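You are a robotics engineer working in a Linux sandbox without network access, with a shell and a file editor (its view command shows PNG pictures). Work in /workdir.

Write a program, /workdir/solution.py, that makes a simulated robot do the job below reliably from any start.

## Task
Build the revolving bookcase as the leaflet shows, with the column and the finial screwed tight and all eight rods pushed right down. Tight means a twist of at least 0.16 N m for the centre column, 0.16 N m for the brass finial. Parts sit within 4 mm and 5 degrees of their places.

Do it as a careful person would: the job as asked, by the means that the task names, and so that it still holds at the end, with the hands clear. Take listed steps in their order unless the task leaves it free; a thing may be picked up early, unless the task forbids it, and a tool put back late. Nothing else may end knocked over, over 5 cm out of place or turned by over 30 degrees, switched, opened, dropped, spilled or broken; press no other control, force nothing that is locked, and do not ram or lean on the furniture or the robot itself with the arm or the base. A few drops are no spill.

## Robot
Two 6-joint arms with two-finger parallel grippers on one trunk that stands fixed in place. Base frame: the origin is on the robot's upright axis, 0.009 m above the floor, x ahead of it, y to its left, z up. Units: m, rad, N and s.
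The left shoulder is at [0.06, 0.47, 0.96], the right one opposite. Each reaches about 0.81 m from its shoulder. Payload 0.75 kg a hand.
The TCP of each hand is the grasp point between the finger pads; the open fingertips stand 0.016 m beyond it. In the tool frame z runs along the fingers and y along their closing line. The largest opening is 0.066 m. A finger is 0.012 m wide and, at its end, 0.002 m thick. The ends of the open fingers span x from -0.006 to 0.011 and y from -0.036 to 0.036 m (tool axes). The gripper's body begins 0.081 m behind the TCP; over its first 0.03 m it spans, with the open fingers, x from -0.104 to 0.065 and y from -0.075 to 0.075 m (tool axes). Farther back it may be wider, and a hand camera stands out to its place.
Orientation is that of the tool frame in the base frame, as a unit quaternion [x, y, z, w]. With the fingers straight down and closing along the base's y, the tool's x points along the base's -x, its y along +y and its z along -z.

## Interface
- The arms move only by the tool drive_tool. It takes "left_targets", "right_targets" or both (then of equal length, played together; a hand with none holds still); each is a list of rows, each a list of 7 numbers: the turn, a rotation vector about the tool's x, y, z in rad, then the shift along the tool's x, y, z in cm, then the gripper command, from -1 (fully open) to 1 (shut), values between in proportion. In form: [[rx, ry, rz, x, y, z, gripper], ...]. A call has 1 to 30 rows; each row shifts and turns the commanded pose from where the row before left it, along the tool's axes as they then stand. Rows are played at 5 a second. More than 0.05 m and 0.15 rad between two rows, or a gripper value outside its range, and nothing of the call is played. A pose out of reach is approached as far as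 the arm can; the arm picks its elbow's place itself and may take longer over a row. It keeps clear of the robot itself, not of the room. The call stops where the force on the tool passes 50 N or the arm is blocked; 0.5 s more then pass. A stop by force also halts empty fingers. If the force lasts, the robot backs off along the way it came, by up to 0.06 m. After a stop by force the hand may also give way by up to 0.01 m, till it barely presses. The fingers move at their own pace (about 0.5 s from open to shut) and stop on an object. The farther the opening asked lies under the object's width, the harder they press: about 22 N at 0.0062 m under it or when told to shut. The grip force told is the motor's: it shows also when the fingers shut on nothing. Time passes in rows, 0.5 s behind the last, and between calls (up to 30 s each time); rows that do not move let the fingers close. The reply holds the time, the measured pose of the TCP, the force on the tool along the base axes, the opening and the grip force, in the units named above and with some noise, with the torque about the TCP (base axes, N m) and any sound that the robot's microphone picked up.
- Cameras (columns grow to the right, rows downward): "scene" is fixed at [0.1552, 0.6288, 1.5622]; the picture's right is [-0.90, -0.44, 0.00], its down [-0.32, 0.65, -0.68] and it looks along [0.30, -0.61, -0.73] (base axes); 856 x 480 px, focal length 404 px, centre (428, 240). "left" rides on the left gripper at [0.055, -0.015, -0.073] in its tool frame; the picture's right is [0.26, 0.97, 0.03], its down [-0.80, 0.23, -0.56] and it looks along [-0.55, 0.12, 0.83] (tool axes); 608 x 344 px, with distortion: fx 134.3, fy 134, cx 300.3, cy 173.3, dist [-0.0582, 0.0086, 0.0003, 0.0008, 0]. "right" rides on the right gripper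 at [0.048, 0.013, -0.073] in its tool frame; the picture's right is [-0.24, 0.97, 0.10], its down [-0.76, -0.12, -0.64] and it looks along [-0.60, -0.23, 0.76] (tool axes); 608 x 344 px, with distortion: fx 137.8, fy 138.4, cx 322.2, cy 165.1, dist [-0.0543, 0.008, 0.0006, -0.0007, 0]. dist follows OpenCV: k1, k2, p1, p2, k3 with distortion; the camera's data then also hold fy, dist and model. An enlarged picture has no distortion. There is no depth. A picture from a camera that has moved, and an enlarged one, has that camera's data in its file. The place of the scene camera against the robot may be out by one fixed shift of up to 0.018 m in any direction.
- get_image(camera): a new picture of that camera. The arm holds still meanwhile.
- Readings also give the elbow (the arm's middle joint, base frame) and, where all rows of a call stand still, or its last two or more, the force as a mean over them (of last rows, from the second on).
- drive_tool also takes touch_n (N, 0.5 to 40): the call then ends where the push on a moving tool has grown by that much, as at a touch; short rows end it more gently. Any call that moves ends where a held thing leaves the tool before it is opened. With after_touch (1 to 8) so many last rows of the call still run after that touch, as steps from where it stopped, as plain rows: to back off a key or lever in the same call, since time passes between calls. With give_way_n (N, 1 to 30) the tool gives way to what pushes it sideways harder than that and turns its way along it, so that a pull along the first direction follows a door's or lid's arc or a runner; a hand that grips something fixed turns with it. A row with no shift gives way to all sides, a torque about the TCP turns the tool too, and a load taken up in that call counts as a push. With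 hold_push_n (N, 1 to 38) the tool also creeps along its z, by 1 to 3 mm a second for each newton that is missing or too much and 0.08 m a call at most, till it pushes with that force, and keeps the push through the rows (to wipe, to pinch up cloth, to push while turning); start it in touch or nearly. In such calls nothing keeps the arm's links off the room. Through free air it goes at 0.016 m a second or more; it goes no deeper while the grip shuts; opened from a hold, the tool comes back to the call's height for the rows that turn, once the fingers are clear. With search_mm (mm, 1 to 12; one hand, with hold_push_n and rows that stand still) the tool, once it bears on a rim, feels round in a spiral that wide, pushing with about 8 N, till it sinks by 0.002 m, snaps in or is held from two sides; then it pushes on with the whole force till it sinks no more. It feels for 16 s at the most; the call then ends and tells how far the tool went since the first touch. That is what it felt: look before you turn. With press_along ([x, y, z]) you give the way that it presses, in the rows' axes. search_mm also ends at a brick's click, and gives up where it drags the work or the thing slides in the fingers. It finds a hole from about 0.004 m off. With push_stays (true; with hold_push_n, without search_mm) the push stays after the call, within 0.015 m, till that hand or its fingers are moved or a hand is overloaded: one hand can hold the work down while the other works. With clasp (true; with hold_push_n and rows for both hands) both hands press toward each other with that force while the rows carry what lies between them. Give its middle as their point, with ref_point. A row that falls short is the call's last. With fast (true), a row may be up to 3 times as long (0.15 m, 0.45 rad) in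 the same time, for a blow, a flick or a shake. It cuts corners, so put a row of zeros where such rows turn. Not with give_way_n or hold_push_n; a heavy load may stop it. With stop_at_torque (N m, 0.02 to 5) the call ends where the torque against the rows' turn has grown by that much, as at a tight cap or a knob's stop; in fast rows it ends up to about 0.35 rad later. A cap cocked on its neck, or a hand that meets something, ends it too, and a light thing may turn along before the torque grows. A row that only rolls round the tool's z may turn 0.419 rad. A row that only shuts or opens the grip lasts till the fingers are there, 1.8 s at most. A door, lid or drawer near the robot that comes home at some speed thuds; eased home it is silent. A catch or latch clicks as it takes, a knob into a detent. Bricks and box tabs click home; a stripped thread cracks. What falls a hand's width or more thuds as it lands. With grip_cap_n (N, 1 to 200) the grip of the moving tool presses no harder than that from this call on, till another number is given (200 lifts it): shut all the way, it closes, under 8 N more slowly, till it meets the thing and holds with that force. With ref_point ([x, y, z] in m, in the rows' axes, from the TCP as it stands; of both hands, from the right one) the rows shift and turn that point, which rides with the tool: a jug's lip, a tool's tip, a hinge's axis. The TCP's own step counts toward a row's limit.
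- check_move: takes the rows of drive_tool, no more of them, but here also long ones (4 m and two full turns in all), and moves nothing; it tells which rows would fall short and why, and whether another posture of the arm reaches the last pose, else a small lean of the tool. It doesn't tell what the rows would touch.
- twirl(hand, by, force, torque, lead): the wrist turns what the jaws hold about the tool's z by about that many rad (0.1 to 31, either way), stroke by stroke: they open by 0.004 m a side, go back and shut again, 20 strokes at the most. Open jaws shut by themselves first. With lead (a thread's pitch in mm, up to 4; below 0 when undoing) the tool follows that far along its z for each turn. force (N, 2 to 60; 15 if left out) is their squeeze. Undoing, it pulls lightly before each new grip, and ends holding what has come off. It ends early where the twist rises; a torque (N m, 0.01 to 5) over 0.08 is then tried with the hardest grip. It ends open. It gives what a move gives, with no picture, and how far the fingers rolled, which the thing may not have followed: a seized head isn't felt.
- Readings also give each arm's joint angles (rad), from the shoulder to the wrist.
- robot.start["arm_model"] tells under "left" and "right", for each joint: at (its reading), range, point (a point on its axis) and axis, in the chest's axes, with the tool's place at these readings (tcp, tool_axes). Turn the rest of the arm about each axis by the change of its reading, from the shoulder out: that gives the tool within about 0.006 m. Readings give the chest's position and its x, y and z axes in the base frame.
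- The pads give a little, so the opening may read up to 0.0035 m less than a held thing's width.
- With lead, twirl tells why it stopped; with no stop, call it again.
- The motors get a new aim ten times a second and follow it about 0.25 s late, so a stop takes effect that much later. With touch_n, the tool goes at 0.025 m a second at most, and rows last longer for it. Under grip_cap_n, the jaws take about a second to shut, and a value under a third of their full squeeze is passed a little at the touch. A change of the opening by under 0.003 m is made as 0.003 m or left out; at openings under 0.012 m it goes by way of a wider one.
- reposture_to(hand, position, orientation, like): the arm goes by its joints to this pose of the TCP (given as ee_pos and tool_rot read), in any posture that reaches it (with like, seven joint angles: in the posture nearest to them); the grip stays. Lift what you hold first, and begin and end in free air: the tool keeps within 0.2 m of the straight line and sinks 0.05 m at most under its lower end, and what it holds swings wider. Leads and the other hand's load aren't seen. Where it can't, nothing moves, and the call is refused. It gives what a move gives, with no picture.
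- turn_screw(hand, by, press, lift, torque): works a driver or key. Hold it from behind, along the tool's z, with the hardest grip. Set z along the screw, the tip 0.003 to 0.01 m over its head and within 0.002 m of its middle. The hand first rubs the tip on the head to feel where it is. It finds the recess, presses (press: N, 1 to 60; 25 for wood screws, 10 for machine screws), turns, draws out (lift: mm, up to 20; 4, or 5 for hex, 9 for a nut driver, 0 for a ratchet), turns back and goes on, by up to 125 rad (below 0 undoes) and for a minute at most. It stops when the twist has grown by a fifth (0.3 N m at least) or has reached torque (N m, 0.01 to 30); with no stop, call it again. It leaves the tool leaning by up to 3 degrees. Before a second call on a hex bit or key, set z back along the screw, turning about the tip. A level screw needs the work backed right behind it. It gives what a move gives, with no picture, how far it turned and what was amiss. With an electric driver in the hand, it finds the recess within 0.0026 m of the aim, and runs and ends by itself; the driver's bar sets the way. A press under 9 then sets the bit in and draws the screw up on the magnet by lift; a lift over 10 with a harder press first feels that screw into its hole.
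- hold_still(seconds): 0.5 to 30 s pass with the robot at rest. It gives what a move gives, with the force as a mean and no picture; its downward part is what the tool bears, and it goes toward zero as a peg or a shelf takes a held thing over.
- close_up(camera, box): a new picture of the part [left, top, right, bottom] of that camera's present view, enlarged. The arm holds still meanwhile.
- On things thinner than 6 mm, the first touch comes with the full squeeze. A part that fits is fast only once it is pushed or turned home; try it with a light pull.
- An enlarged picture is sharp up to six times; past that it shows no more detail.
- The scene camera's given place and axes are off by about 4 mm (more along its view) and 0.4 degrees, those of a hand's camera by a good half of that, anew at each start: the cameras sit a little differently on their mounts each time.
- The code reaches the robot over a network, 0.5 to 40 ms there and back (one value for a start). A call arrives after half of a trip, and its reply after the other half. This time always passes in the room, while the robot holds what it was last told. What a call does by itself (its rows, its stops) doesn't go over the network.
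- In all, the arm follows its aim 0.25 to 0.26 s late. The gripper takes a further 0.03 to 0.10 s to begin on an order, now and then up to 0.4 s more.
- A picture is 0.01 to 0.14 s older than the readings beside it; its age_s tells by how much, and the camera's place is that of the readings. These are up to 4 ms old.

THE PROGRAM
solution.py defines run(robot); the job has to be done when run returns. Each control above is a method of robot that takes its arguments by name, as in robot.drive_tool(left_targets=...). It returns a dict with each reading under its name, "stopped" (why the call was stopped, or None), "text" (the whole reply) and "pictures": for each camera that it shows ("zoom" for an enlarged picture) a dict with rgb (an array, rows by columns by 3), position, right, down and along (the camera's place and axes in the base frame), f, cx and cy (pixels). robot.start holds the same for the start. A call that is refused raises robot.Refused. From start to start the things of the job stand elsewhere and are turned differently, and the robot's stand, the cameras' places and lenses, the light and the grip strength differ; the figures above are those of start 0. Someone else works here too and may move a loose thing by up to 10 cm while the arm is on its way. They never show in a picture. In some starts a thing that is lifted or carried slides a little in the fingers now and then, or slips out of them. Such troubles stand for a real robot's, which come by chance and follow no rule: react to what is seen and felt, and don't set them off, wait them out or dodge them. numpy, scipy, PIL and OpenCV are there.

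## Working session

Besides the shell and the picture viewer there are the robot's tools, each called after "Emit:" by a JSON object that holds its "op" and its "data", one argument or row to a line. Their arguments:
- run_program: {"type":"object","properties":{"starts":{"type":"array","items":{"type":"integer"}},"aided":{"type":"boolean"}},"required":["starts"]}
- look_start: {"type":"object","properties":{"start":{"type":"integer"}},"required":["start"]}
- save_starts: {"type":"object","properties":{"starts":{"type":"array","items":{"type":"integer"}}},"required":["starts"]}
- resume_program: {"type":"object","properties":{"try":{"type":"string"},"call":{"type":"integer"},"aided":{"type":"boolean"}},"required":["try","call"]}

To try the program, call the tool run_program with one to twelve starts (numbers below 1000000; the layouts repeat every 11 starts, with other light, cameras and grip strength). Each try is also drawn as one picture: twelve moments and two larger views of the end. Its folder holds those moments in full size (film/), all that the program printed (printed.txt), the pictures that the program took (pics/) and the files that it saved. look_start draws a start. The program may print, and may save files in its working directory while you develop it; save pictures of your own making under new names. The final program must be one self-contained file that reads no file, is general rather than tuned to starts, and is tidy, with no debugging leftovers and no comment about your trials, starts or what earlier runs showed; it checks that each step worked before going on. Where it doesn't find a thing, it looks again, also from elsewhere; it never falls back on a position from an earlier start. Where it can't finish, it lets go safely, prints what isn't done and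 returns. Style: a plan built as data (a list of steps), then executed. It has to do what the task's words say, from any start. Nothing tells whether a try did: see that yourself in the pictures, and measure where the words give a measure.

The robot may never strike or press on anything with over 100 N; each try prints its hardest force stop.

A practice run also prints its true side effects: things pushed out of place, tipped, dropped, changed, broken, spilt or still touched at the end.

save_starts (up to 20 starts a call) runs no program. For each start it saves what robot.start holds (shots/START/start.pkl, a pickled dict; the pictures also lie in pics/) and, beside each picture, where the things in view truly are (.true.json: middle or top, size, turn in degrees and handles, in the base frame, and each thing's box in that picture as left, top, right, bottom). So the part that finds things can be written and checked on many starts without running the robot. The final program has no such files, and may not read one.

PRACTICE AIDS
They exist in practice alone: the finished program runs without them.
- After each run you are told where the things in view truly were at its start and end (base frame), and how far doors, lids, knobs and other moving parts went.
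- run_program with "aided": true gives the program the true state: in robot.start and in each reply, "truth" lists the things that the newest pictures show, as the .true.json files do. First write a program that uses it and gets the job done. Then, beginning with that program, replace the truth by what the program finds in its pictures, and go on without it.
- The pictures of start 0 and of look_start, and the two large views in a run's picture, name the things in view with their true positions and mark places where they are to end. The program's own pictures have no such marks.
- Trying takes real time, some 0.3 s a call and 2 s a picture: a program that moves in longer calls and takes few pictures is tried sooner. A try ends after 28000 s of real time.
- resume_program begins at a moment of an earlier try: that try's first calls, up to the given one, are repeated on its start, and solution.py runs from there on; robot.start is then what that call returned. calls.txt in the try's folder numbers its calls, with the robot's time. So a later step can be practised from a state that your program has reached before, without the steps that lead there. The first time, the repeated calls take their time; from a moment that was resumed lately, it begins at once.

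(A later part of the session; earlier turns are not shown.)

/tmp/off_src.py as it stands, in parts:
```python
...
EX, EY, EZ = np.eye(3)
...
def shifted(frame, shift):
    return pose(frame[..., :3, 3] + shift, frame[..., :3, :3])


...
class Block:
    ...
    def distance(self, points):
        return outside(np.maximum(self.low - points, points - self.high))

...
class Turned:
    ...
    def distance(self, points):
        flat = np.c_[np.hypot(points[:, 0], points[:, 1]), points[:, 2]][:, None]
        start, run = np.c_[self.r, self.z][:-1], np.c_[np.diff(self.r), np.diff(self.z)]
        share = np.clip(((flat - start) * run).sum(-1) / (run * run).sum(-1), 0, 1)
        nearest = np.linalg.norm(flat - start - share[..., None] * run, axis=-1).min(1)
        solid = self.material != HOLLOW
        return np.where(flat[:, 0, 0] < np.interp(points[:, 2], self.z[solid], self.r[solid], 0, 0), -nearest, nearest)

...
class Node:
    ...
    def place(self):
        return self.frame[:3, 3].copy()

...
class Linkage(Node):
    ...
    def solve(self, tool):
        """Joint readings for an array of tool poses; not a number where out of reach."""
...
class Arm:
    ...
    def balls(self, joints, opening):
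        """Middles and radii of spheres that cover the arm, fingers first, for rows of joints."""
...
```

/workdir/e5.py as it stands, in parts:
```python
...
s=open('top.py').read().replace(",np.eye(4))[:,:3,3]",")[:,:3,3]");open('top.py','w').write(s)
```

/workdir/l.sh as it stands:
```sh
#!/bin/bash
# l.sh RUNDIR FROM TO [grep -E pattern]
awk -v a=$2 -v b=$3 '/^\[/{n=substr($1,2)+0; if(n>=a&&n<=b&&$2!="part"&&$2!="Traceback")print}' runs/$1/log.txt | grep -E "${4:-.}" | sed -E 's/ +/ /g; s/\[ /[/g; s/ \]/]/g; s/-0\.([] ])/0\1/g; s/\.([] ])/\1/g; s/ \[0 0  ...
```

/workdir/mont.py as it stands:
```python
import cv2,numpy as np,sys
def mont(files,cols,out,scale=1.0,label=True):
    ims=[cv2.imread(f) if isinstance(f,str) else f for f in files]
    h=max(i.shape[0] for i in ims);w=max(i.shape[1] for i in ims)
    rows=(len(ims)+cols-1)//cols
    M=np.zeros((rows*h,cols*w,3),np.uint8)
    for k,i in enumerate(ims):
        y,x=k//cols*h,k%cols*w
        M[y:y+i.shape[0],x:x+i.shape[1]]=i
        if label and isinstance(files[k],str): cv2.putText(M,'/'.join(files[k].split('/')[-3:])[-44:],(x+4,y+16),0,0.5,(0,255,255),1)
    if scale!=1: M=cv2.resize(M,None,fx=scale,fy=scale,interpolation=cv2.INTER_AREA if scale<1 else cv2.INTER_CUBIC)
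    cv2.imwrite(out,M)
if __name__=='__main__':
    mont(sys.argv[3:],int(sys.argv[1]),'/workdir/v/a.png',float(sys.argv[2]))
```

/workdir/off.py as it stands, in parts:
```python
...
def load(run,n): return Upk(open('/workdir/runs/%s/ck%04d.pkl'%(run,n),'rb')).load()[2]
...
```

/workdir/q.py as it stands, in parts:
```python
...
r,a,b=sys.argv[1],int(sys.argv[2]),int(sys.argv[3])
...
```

View /workdir/v/a.png

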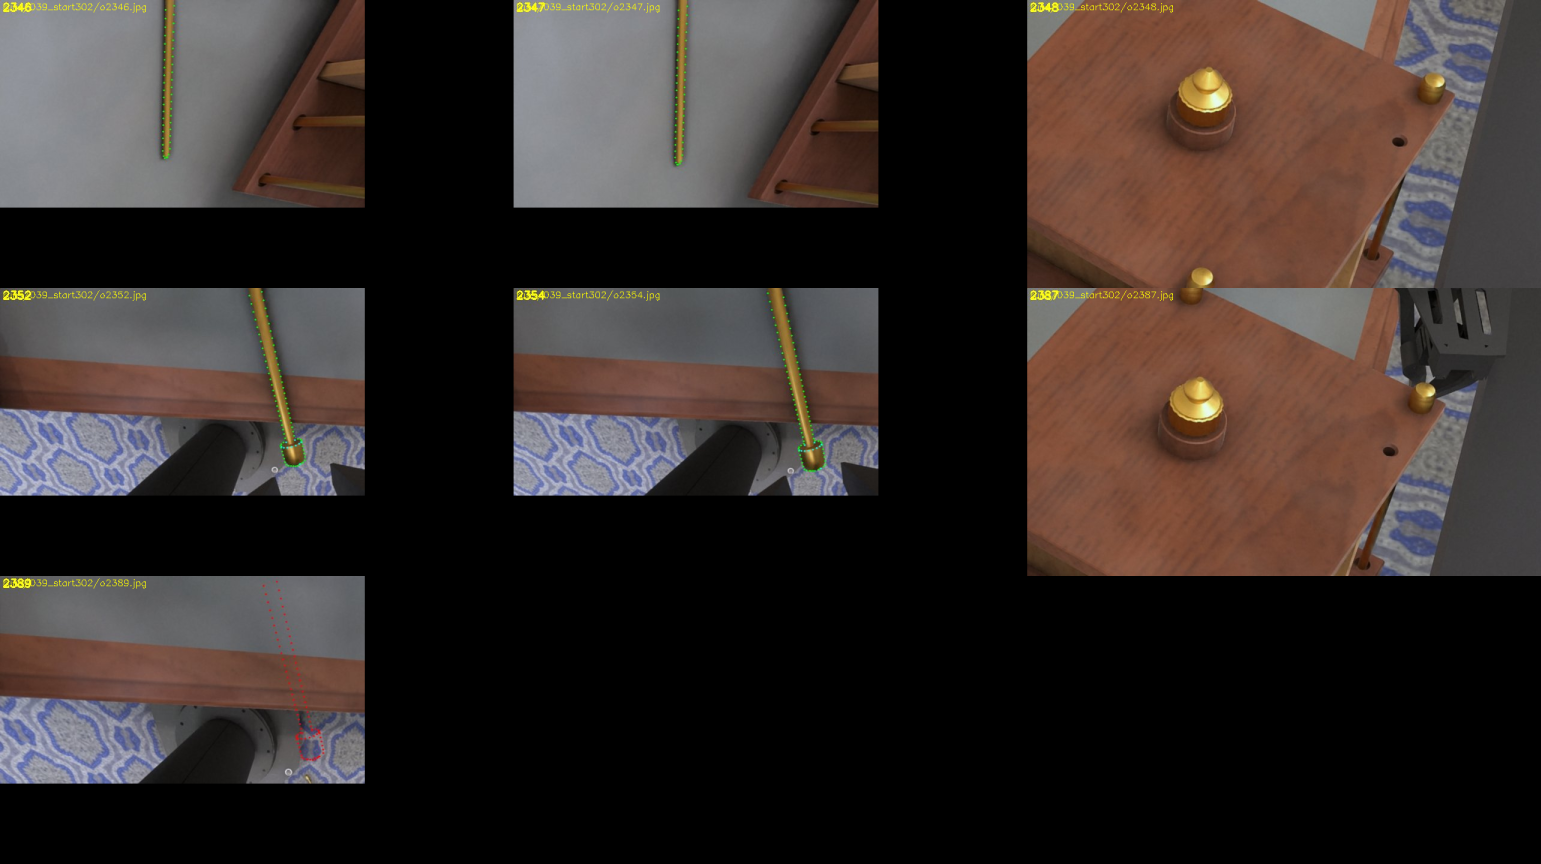

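```bash
cd /workdir && sed -n 2355,2357p runs/039_start302/calls.txt | cut -c1-250; cat q.py | head -20; python3 q.py 039_start302 2355 2376 | cut -c1-120 | awk 'NR%3==1'; timeout 100 python3 - <<'E'
from off import *
j=load('039_start302',2377);s=j.scene;a=s.arms[1]
for dz in (0,.01,.02,.03):
    q=a.linkage.solve(shifted(a.tool.frame,dz*EZ));p,r=a.balls(q[None],.024);d=s.plinth.distance(p[0])-r;print(a.tool.place[2]+dz,d.min()*1e3,d.argmin(),len(d))
E
grep -h SETB runs/039_start{301,305,299,300,303,307}/log.txt | grep -v "test drop\|missed the rod" | cut -c1-220
```

```text
2355 3793.5 s drive_tool
2356 3795.0 s drive_tool
2357 3796.6 s drive_tool
from off import *
import sys
r,a,b=sys.argv[1],int(sys.argv[2]),int(sys.argv[3])
for d in pickle.load(open('runs/%s/data.pkl'%r,'rb')):
    if a<=d['n']<=b:
        L=Linkage(np.array([.06,.47*(1 if d['h']=='left' else -1),.96]));T=L.forward(d['q']);J=L.jacobian(d['q'],T[:3,3])
        print(d['h'][0],d['n'],np.round(mm(T[:3,3])),'q',np.round(d['q']/DEG,1),'lead',np.round((d['aim']-d['q'])/DEG,1),'tq',np.round(np.r_[d['f'],d['tq']]@J,1)[:5])
r 2355 [ 223. -201.  788.] q [  61.6   15.3  129.9   -7.8   33.2 -136.4] lead [ 0.4  5.   1.1 -0.6 -5.   0.5] tq [-0.2 -
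r 2358 [ 221. -202.  788.] q [  61.8   15.2  130.1   -7.9   33.5 -136.2] lead [ 0.2  5.1  0.9 -0.6 -5.3  0.3] tq [ 0.  -
r 2362 [ 221. -203.  771.] q [  61.9   19.6  127.8   -8.    34.9 -136.5] lead [ 0.2  3.1 -0.5 -0.1 -1.9  0.1] tq [-0.1  
r 2365 [ 222. -202.  768.] q [  61.8   20.6  126.6   -7.7   36.2 -136.7] lead [ 0.   3.  -1.4 -0.1  0.1  0.1] tq [-0.4 -
r 2368 [ 221. -202.  768.] q [  61.7   20.7  126.6   -7.2   36.1 -137.5] lead [-0.   3.  -1.4  0.   0.1 -0. ] tq [ 0.1 -
r 2371 [ 221. -202.  768.] q [  61.7   20.7  126.5   -7.2   36.3 -137.5] lead [ 0.   2.9 -1.3  0.  -0.   0. ] tq [-0.  -
r 2374 [ 222. -202.  768.] q [  61.5   20.7  126.7   -7.2   36.  -137.6] lead [ 0.1  2.9 -1.3  0.   0.1  0.1] tq [-0.1 -
0.7677768278278042 8.949404848265514 13 39
0.7777768278278042 8.949404848265514 13 39
0.7877768278278042 9.021398847904988 13 39
0.7977768278278042 11.910368617160719 13 39
[1585] SETBACK the finial is not where it was confirm <- seize <- take <- fetch <- fetch_for <- screw <- act
[1790] SETBACK stopped in row 12 (left hand): the held thing left the tool; the commanded pose is now the measured one send <- press <- wind <- tighten <- screw <- act
[385] SETBACK stopped in row 12 (left hand): the held thing left the tool; the commanded pose is now the measured one send <- follow <- _f <- glide <- settle <- take <- fetch <- fetch_for <- screw <- act
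[131] SETBACK stopped in row 11 (left hand): the held thing left the tool; the commanded pose is now the measured one send <- follow <- _f <- glide <- settle <- take <- fetch <- make_room <- act
[341] SETBACK the foot does not come draw_foot <- act
[1560] SETBACK a pose is out of reach follow <- _f <- glide <- settle <- bring <- start_thread <- screw <- act
[795] SETBACK the top is not where it was confirm <- seize <- take <- fetch <- fetch_for <- stack <- stack_board <- act
[913] SETBACK the hand met something settle <- lower <- seat <- stack <- stack_board <- act
[51] SETBACK the left hand's camera saw too little calibrate <- act
```

```bash
cd /workdir && ./l.sh 039_start301 1770 1850 'SETB|STEP|take|press|jaws' | head -24; echo; ./l.sh 039_start299 225 380 'SETB|STEP|take|drag|obs right foot|obs left foot' | head -40; echo;  ./l.sh 039_start300 1545 1580 'SETB|STEP|take|travel|glide' | head; echo;  ./l.sh 039_start303 860 935 'SETB|STEP|take|sink|shortfall|glide|YIE|obs.* top .*\[.*\[' | head -40
```

```text
[1770] press [0 .8] moved [-1 -1 -.4] F [-1.6 .8 -11.1] twist .01
[1771] press [0 .8] moved [-.6 -.1 0] F [-1.1 2.2 -5.6] twist .04
[1772] press [0 .8] moved [-.9 .4 0] F [-1.3 1.4 -9.1] twist .03
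[1773] press [0 .8] moved [-.3 1 .2] F [.6 -1 -.2] twist .19
[1775] jaws left 54.0 moved [-.2 .4 1.9] F [-1.5 2.5 -2.8]
[1788] jaws left 27.7 moved [-.2 -.1 0] F [-2.1 3.5 .2]
[1789] press [0 .8] moved [-7.6 -4.2 -.2] F [-4.6 -1.2 -.7] twist -.04
[1790] SETBACK stopped in row 12 (left hand): the held thing left the tool; the commanded pose is now the measured one send <- press <- wind <- tighten <- screw <- act
[1792] jaws left 22.0 moved F [.3 -1 .8]
[1801] STEP 21 finial screwed tight t 2620 cpu 110
[1801] take finial [342.5 29.2 965.2] left .44 dir [0 0 -100] [-.7 -.7 19.7]
[1811] jaws left 27.6 moved [-.5 -.4 0] F [-.2 .3 1.5]
[1813] jaws left 53.6 moved [-.4 .4 -.2] F [-1.1 1.6 -1.8]
[1822] jaws left 27.6 moved [-.1 .2 -.2] F [2.1 -3.3 .3]
[1823] press [0 .8] moved [2.4 1 .6] F [2 -.7 -.2] twist .35
[1824] press [0 .4] moved [.3 -1.5 -.1] F [2.8 -4.5 -.2] twist .09
[1825] press [0 .8] moved [-1.9 -1.6 0] F [-1.1 -3.9 -.7] twist .23
[1826] press [0 .4] moved [-1.3 -.2 -.3] F [.7 -1.7 .6] twist .33
[1828] jaws left 54.3 moved [.6 .6 .1] F [1.7 -3 1.1]
[1834] STEP 22 everything in its place t 2666 cpu 111
[1847] take rod [321.7 135.1 783.4] left .36 dir [0 0 -100] [-2.6 -1.5 185]

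[248] STEP 4 foot within reach t 447 cpu 51
[248] take foot [543.9 -101.4 732.9] right .08 dir [9 15 -98] [.5 .8 52.8]
[253] obs right foot .96 (.96 n226 s2.0)
[255] obs right foot .96 (.96 n217 s1.3)
[257] obs right foot .95 (.95 n190 s.7)
[268] obs right foot .98 (.98 n217 s.6) [1.1 -1.4 0]
[268] take foot [526 -121 732.9] right .11 dir [12 12 -98] [.7 .7 52.8]
[270] obs right foot .97 (.97 n230 s.7) [0 -.1 0]
[272] obs right foot .98 (.98 n229 s1.3) [-.1 .1 0]
[274] obs right foot .94 (.94 n181 s.6)
[284] obs right foot .98 (.98 n221 s.6) [-.8 -1.5 0]
[284] take foot [510.9 -132.4 732.9] right .03 dir [12 12 -98] [.7 .7 52.8]
[286] obs right foot .98 (.98 n235 s.6) [0 .1 0]
[288] obs right foot .97 (.97 n230 s.5)
[290] obs right foot .94 (.94 n185 s.9) [.1 0 0]
[300] obs right foot .98 (.98 n215 s.5) [-1.3 -1.4 0]
[300] take foot [498.2 -139.9 732.8] right .04 dir [12 12 -98] [.7 .7 52.8]
[302] obs right foot .98 (.98 n232 s.9) [.1 .1 0]
[304] obs right foot .97 (.97 n228 s.4)
[306] obs right foot .95 (.95 n190 s.5)
[316] obs right foot .98 (.98 n214 s.5) [-.2 -1.8 0]
[316] take foot [489.2 -144.7 732.8] right .09 dir [12 12 -98] [.7 .7 52.8]
[318] obs right foot .97 (.97 n230 s.8) [-.1 0 0]
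[320] obs right foot .97 (.97 n226 s1.0)
[322] obs right foot .95 (.95 n186 s.7)
[341] obs right foot .96 (.96 n218 s.5) [-.3 -.5 0]
[341] SETBACK the foot does not come draw_foot <- act
[345] STEP 4 foot within reach t 630 cpu 53
[345] STEP 5 ring on the spindle t 630 cpu 53
[345] take ring [423.3 -278.4 732.8] right 1.75 dir [25 -43 -87] [-2 3.4 18.6]
[363] obs right foot .97 (.97 n211 s1.2) [0 0 .1]
[365] obs left foot .58 (.58 n224 s1.1) (.57 n224 s1.0)
[372] obs right foot .98 (.98 n204 s1.0)
[374] obs left foot .59 (.59 n225 s.8) (.57 n225 s.5)

[1547] glide left [332.8 24.2 1001.1] miss [.2 -.6 14.7] [-1.8 -1 -.1] F [-5.4 10.6 -18.3] w 26.8 
[1550] travel left [333.4 26.2 1010.4] miss [0 1 10.7] q [-59 44 33 2 107 -132] cpu .1
[1560] SETBACK a pose is out of reach follow <- _f <- glide <- settle <- bring <- start_thread <- screw <- act
[1563] glide left [330.1 31 1023] miss [-.3 .6 -11.8] [1.4 .9 -.1] F [.3 -.1 -1.6] w 35.6 
[1572] STEP 21 finial screwed tight t 2236 cpu 91
[1572] take finial [332.7 25.8 966] left .35 dir [0 0 -100] [-1 0 19.6]
[1574] travel left [333.5 24.9 1035.5] miss [-.4 .3 -4.7] q [-58 40 32 -1 107 3] cpu .0
[1576] glide left [333.4 25.3 1019.5] miss [.1 .7 2.1] [0 -.4 .4] F [4.5 -6.9 2.5] w 53.6 
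[1578] glide left [333.4 25.4 988.4] miss [-.6 -.1 .9] [-.4 .1 -.3] F [3.7 -5.8 1.2] w 53.6 

[861] obs right top .75 (.75 n96 s.4) [-.1 0 0]
[862] obs scene top .94 (.94 n331 s.4) [-.1 .1 .1]
[863] obs left top .93 (.93 n248 s2.2) [0 .2 .1] [.2 0 0]
[867] sink True {'swinging': True} miss [.4 -1.5 .7] push -3 [-2, -2] F [-1.8 -2 -2.5]
[871] sink False {} miss [8.2 -12.2 -29.1] push -2 [-1, 1, 4, 9] F [-1.9 -5.4 8.3]
[873] obs right top .76 (.76 n95 s.5) [0 .1 0] [-.1 .1 0]
[874] obs scene top .95 (.95 n344 s1.0) [-.2 -.2 -.1]
[875] obs left top .87 (.87 n227 s1.2) [0 .2 0] [.1 0 0]
[875] shortfall 27.1
[876] glide right [333.5 27.2 998.1] miss [13.3 -4.2 1.4] [-.3 -2 -3.9] F [2.7 4 -4.2] w 35.2 
[877] glide right [333.5 27.2 998.1] miss [14.9 -3.8 .7] [-.2 -2 -3.9] F [6 5 -3.8] w 35.2 
[878] glide right [333.5 27.2 998.1] miss [15.4 -4.4 .8] [-.3 -2 -4.2] F [4.8 2.5 -1.5] w 35.2 
[879] glide right [333.5 27.2 998.1] miss [17.5 -4.7 2.4] [-.2 -2.7 -4.2] F [3.9 .8 -.8] w 35.2 
[880] glide right [333.5 27.2 998.1] miss [17.5 -5.3 3.1] [-.2 -2.4 -4.2] F [2.9 -4.3 -1.5] w 35.2 
[881] glide right [333.5 27.2 998.1] miss [18 -5.7 2.6] [-.3 -2.6 -4.4] F [5 1 -3.9] w 35.2 
[887] obs right top .63 (.63 n95 s.3) (.64 n97 s.5) [0 .1 0]
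[888] obs scene top .93 (.93 n336 s.8) [0 -.1 -.1]
[889] obs left top .94 (.94 n245 s1.7) [0 .1 0] [.1 0 0]
[905] sink False {'swinging': True} miss [.2 -3.1 -2.8] push -4 [-2, 2, 2, 4] F [-.8 -3.4 3.8]
[907] obs right top .68 (.68 n95 s.3) (.70 n97 s.6)
[908] obs scene top .96 (.96 n322 s1.3) [0 -.3 -.1] [-.1 0 0]
[909] obs left top .94 (.94 n257 s1.5) [.1 .1 0] [.1 0 0]
[909] shortfall 27.3
[910] glide right [317.4 31 998.2] miss [18.8 -4.8 3.5] [0 -3.3 -5] F [5.3 3 -4.9] w 35.2 
[911] glide right [317.4 31 998.2] miss [20.7 -5.3 3.1] [.1 -3.2 -5.5] F [5.8 2.2 -4.4] w 35.2 
[912] glide right [317.4 31 998.2] miss [22 -5.2 3] [.2 -3.1 -5.6] F [6.9 2.3 -5] w 35.2 
[913] YIELDS [6.9 2.3 -5]
[913] SETBACK the hand met something settle <- lower <- seat <- stack <- stack_board <- act
[917] glide right [297.4 37 996.4] miss [.2 -.5 -.5] [-.2 .1 -.1] F [4.6 -.3 -3.8] w 35.2 
[919] STEP 13 top board on the pin t 1446 cpu 76
[926] obs right top .82 (.82 n95 s.3) [-.1 .1 0]
[927] obs scene top .95 (.95 n362 s1.0) [-.1 -.2 -.1] [0 0 -.1]
[928] obs left top .68 (.68 n198 s.8) (.67 n198 s.2) [.1 .1 0]
[929] glide right [293 37 1017.6] miss [.2 -.5 -.3] [-.4 .1 -.2] F [-.2 .6 -1.6] w 35.2 
[930] glide right [293 37 1009.6] miss [1.8 .2 2.4] [.1 -.2 0] F [-.1 0 -2.1] w 35.2 
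[931] glide right [293 37 1009.6] miss [-.3 .9 .8] [.2 -.1 .1] F [.2 .5 -4.3] w 35.2 
```

```bash
cd /workdir && python3 q.py 039_start303 856 882 | sed -E 's/ +/ /g'; python3 q.py 039_start301 1784 1792| sed -E 's/ +/ /g'; python3 q.py 039_start299 258 267| sed -E 's/ +/ /g'; grep -n JOINT_RANGE src/d_kin.py | head -2
```

```text
r 864 [ 335. 29. 1009.] q [ 57.5 13.6 101.6 61.9 11.7 -64. ] lead [-0.2 1.1 -0.8 -1. 0.1 1. ] tq [ 0.2 1.4 2.1 -0.1 0.4]
r 865 [ 336. 30. 1013.] q [ 57.5 13.6 101.1 61. 11.8 -63. ] lead [ 0. 0.9 -0.2 0.9 -0. -1. ] tq [ 0.5 1.4 2. -0.2 0.5]
r 866 [ 336. 31. 1007.] q [ 57.5 14.2 101.1 62. 11.9 -64. ] lead [ 0. 1. -0.2 -1. -0.2 0.9] tq [ 0.3 1.2 1.6 -0.1 0.4]
r 867 [ 336. 32. 1002.] q [ 57.6 14.8 101. 62.2 11.9 -64.3] lead [-0.1 0.9 -0.1 -0.3 -0.1 0.4] tq [ 0.3 1.3 1.7 -0.1 0.3]
r 868 [324. 36. 997.] q [ 58.6 14.8 103.6 87.6 11.1 -90.8] lead [ 0.6 1.1 0.6 -0.3 0.3 0.8] tq [-1.9 0.6 0.2 -0.1 -0.8]
r 869 [326. 38. 995.] q [ 58.6 15.5 104.3 103.4 11.2 -106.6] lead [ 0.6 1.3 0.6 -1.5 0.2 1.9] tq [-1.1 -0.4 0.8 -0.1 -0.5]
r 870 [327. 40. 995.] q [ 58.9 15.8 104.8 116.5 11.3 -119.7] lead [ 0.3 1.8 0.7 -1.2 0.1 1.5] tq [-1.1 -2. -0.3 -0. -0.1]
r 871 [328. 41. 995.] q [ 59.1 16.1 105.2 126. 11.7 -129.1] lead [ 0.1 2.4 0.9 0.3 -0.3 -0.1] tq [-0.4 -4.9 -2.2 0.1 0.6]
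r 872 [328. 41. 996.] q [ 59.1 16. 105.2 126.1 11.6 -129.5] lead [ 0. 0.1 0. -0.1 0.1 0.5] tq [-0.2 1.3 2. -0.2 -0.5]
r 876 [323. 35. 999.] q [ 58.6 14.4 103.3 79.1 11.3 -82.1] lead [ 0.3 -1.2 -0.2 -1.2 0.1 1.7] tq [-0.4 2.5 0.5 -0.1 -0.3]
r 877 [ 322. 34. 1000.] q [ 58.8 14.1 103.4 77.3 11.1 -80.2] lead [ 0.4 -0.9 0.4 0.6 0.3 -0.2] tq [-1.8 2.3 -0.2 -0. -0.9]
r 878 [ 321. 35. 1000.] q [ 58.7 14.2 103.4 78.9 11.4 -81.9] lead [ 0.4 1.2 0.3 -0.7 0. 1.1] tq [-1.9 0.9 -0.5 -0. -0.9]
r 879 [319. 35. 998.] q [ 58.8 14.3 103.4 77.4 11.7 -79.8] lead [ 0.3 1.1 0.2 0.5 -0.2 -0.6] tq [-1.9 0.3 -0.5 -0.1 -0.9]
r 880 [319. 36. 997.] q [ 59. 14.4 103.4 78.6 11.4 -81.2] lead [ 0.2 1. -0.4 -0.4 0.1 0.4] tq [-2.6 0.8 1.2 -0.2 -0.8]
r 881 [319. 36. 998.] q [ 58.9 14.4 103.4 78.9 11.7 -81.5] lead [ 0.1 -1.2 -0.2 -1. -0.2 1.1] tq [-2.4 2.3 0.8 -0.2 -1.1]
l 1784 [338. 30. 990.] q [ -58.7 33.4 54.5 2.8 90.6 -131.9] lead [ 0.1 -1. 0.1 0.1 -0.1 0.2] tq [-0.1 -0.3 -1.4 -0. -1.1]
l 1785 [339. 31. 987.] q [ -58.7 33.6 54.6 2.9 90.5 -132. ] lead [-0. 1. 0.1 -0.1 0.1 0.1] tq [0.1 0.3 1. 0. 0.8]
l 1786 [337. 31. 988.] q [ -58.8 33.5 54.7 2.9 90.6 -132. ] lead [-0.1 1.1 -0. 0. -0.1 0.1] tq [ 0.1 0.5 1.2 -0.1 0.9]
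l 1787 [338. 30. 989.] q [ -58.8 33.8 53.9 2.9 91. -132.1] lead [-0. 1. 0. -0. -0.4 0.1] tq [ 0. 0.5 1.1 -0. 0.8]
l 1788 [338. 30. 989.] q [ -58.9 33.8 53.9 2.9 91. -132.1] lead [ 0. 1.1 -0.2 -0. -0.3 0.1] tq [-0. -0.2 0.7 0.1 0.8]
l 1789 [330. 25. 988.] q [-59.6 33.6 54.2 2.3 90.8 -88.1] lead [ 0.8 0.1 -0.3 0.6 0.2 0.2] tq [-2.4 0.2 0.4 -0.9 0.2]
l 1791 [325. 24. 990.] q [-60.1 33.4 54.2 2. 91.3 -59.9] lead [0. 0. 0. 0. 0. 0.] tq [-0.2 -1.3 -0.5 -0.1 0.2]
l 1792 [325. 24. 990.] q [-60.1 33.4 54.2 2. 91.3 -59.9] lead [0. 0. 0. 0. 0. 0.] tq [-0.2 -0.3 -0.4 -0.1 -0.1]
r 258 [ 545. -102. 789.] q [ 36.1 58.6 46.8 3.5 65.2 -26.2] lead [ 0. 1.4 -0.4 0. 0.1 0.1] tq [-0.1 -0. 0.6 -0. 0.6]
r 259 [ 544. -103. 785.] q [ 36.1 59. 46.7 3.5 65.4 -26.2] lead [ 0. 0.9 -0.1 0.1 -0.1 0. ] tq [-0.1 0.3 1. -0. 0.8]
r 260 [ 544. -103. 785.] q [ 36.1 58.9 46.8 3.5 65.3 -26.1] lead [-0. 1.1 -0.2 0.1 -0.1 -0. ] tq [-0.2 -0.4 0.5 0. 0.7]
r 261 [ 542. -105. 786.] q [ 36.4 56.7 51.2 2.3 61.8 -23.8] lead [ 2.2 -1.5 0.7 0.8 1. 0.2] tq [-5.5 -0. -3.9 -1.3 -3.8]
r 262 [ 536. -112. 787.] q [ 36.6 54.7 55. 1.2 60.7 -21.9] lead [ 3.5 -1.3 -0.2 1.9 1.4 -0.3] tq [-9.4 0.1 -3.6 -2.5 -3.3]
r 263 [ 531. -117. 788.] q [ 36.7 53.3 57.5 0.7 60. -20.3] lead [ 4.9 -1.9 0.5 2.2 0.4 -0.4] tq [-10.2 0.4 -3.2 -2.8 -3. ]
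r 264 [ 525. -121. 788.] q [ 36.7 51.9 60.2 0.5 59. -18.7] lead [ 6.3 -2. 0. 2.1 0.6 -0.4] tq [-10.1 2. -1.6 -2.8 -2.1]
r 265 [ 525. -123. 786.] q [ 36.6 51.8 60.8 0.5 58.6 -18.5] lead [ 0.1 0.1 -0.6 -0. 0.3 -0.3] tq [-1.2 5.3 2.4 -0. 0. ]
r 266 [ 524. -122. 786.] q [ 36.7 51.7 60.8 0.5 58.7 -18.6] lead [-0. 0.1 -0.6 -0. 0.3 -0.2] tq [-0.2 1.3 1.2 -0.1 0.5]
r 267 [ 523. -122. 853.] q [ 36.7 46.4 57.6 0.5 67.4 -18.1] lead [-0. -1.3 -0.5 -0.2 0.4 -0.1] tq [ 0.2 0.9 0.4 0.1 -0.1]
8:JOINT_RANGE = np.array([[-2.4, -1.2, 0.42, -2.6, 0.3, -2.9], [2.4, 1.17, 2.6, 2.6, 2.14, 2.9]])
```

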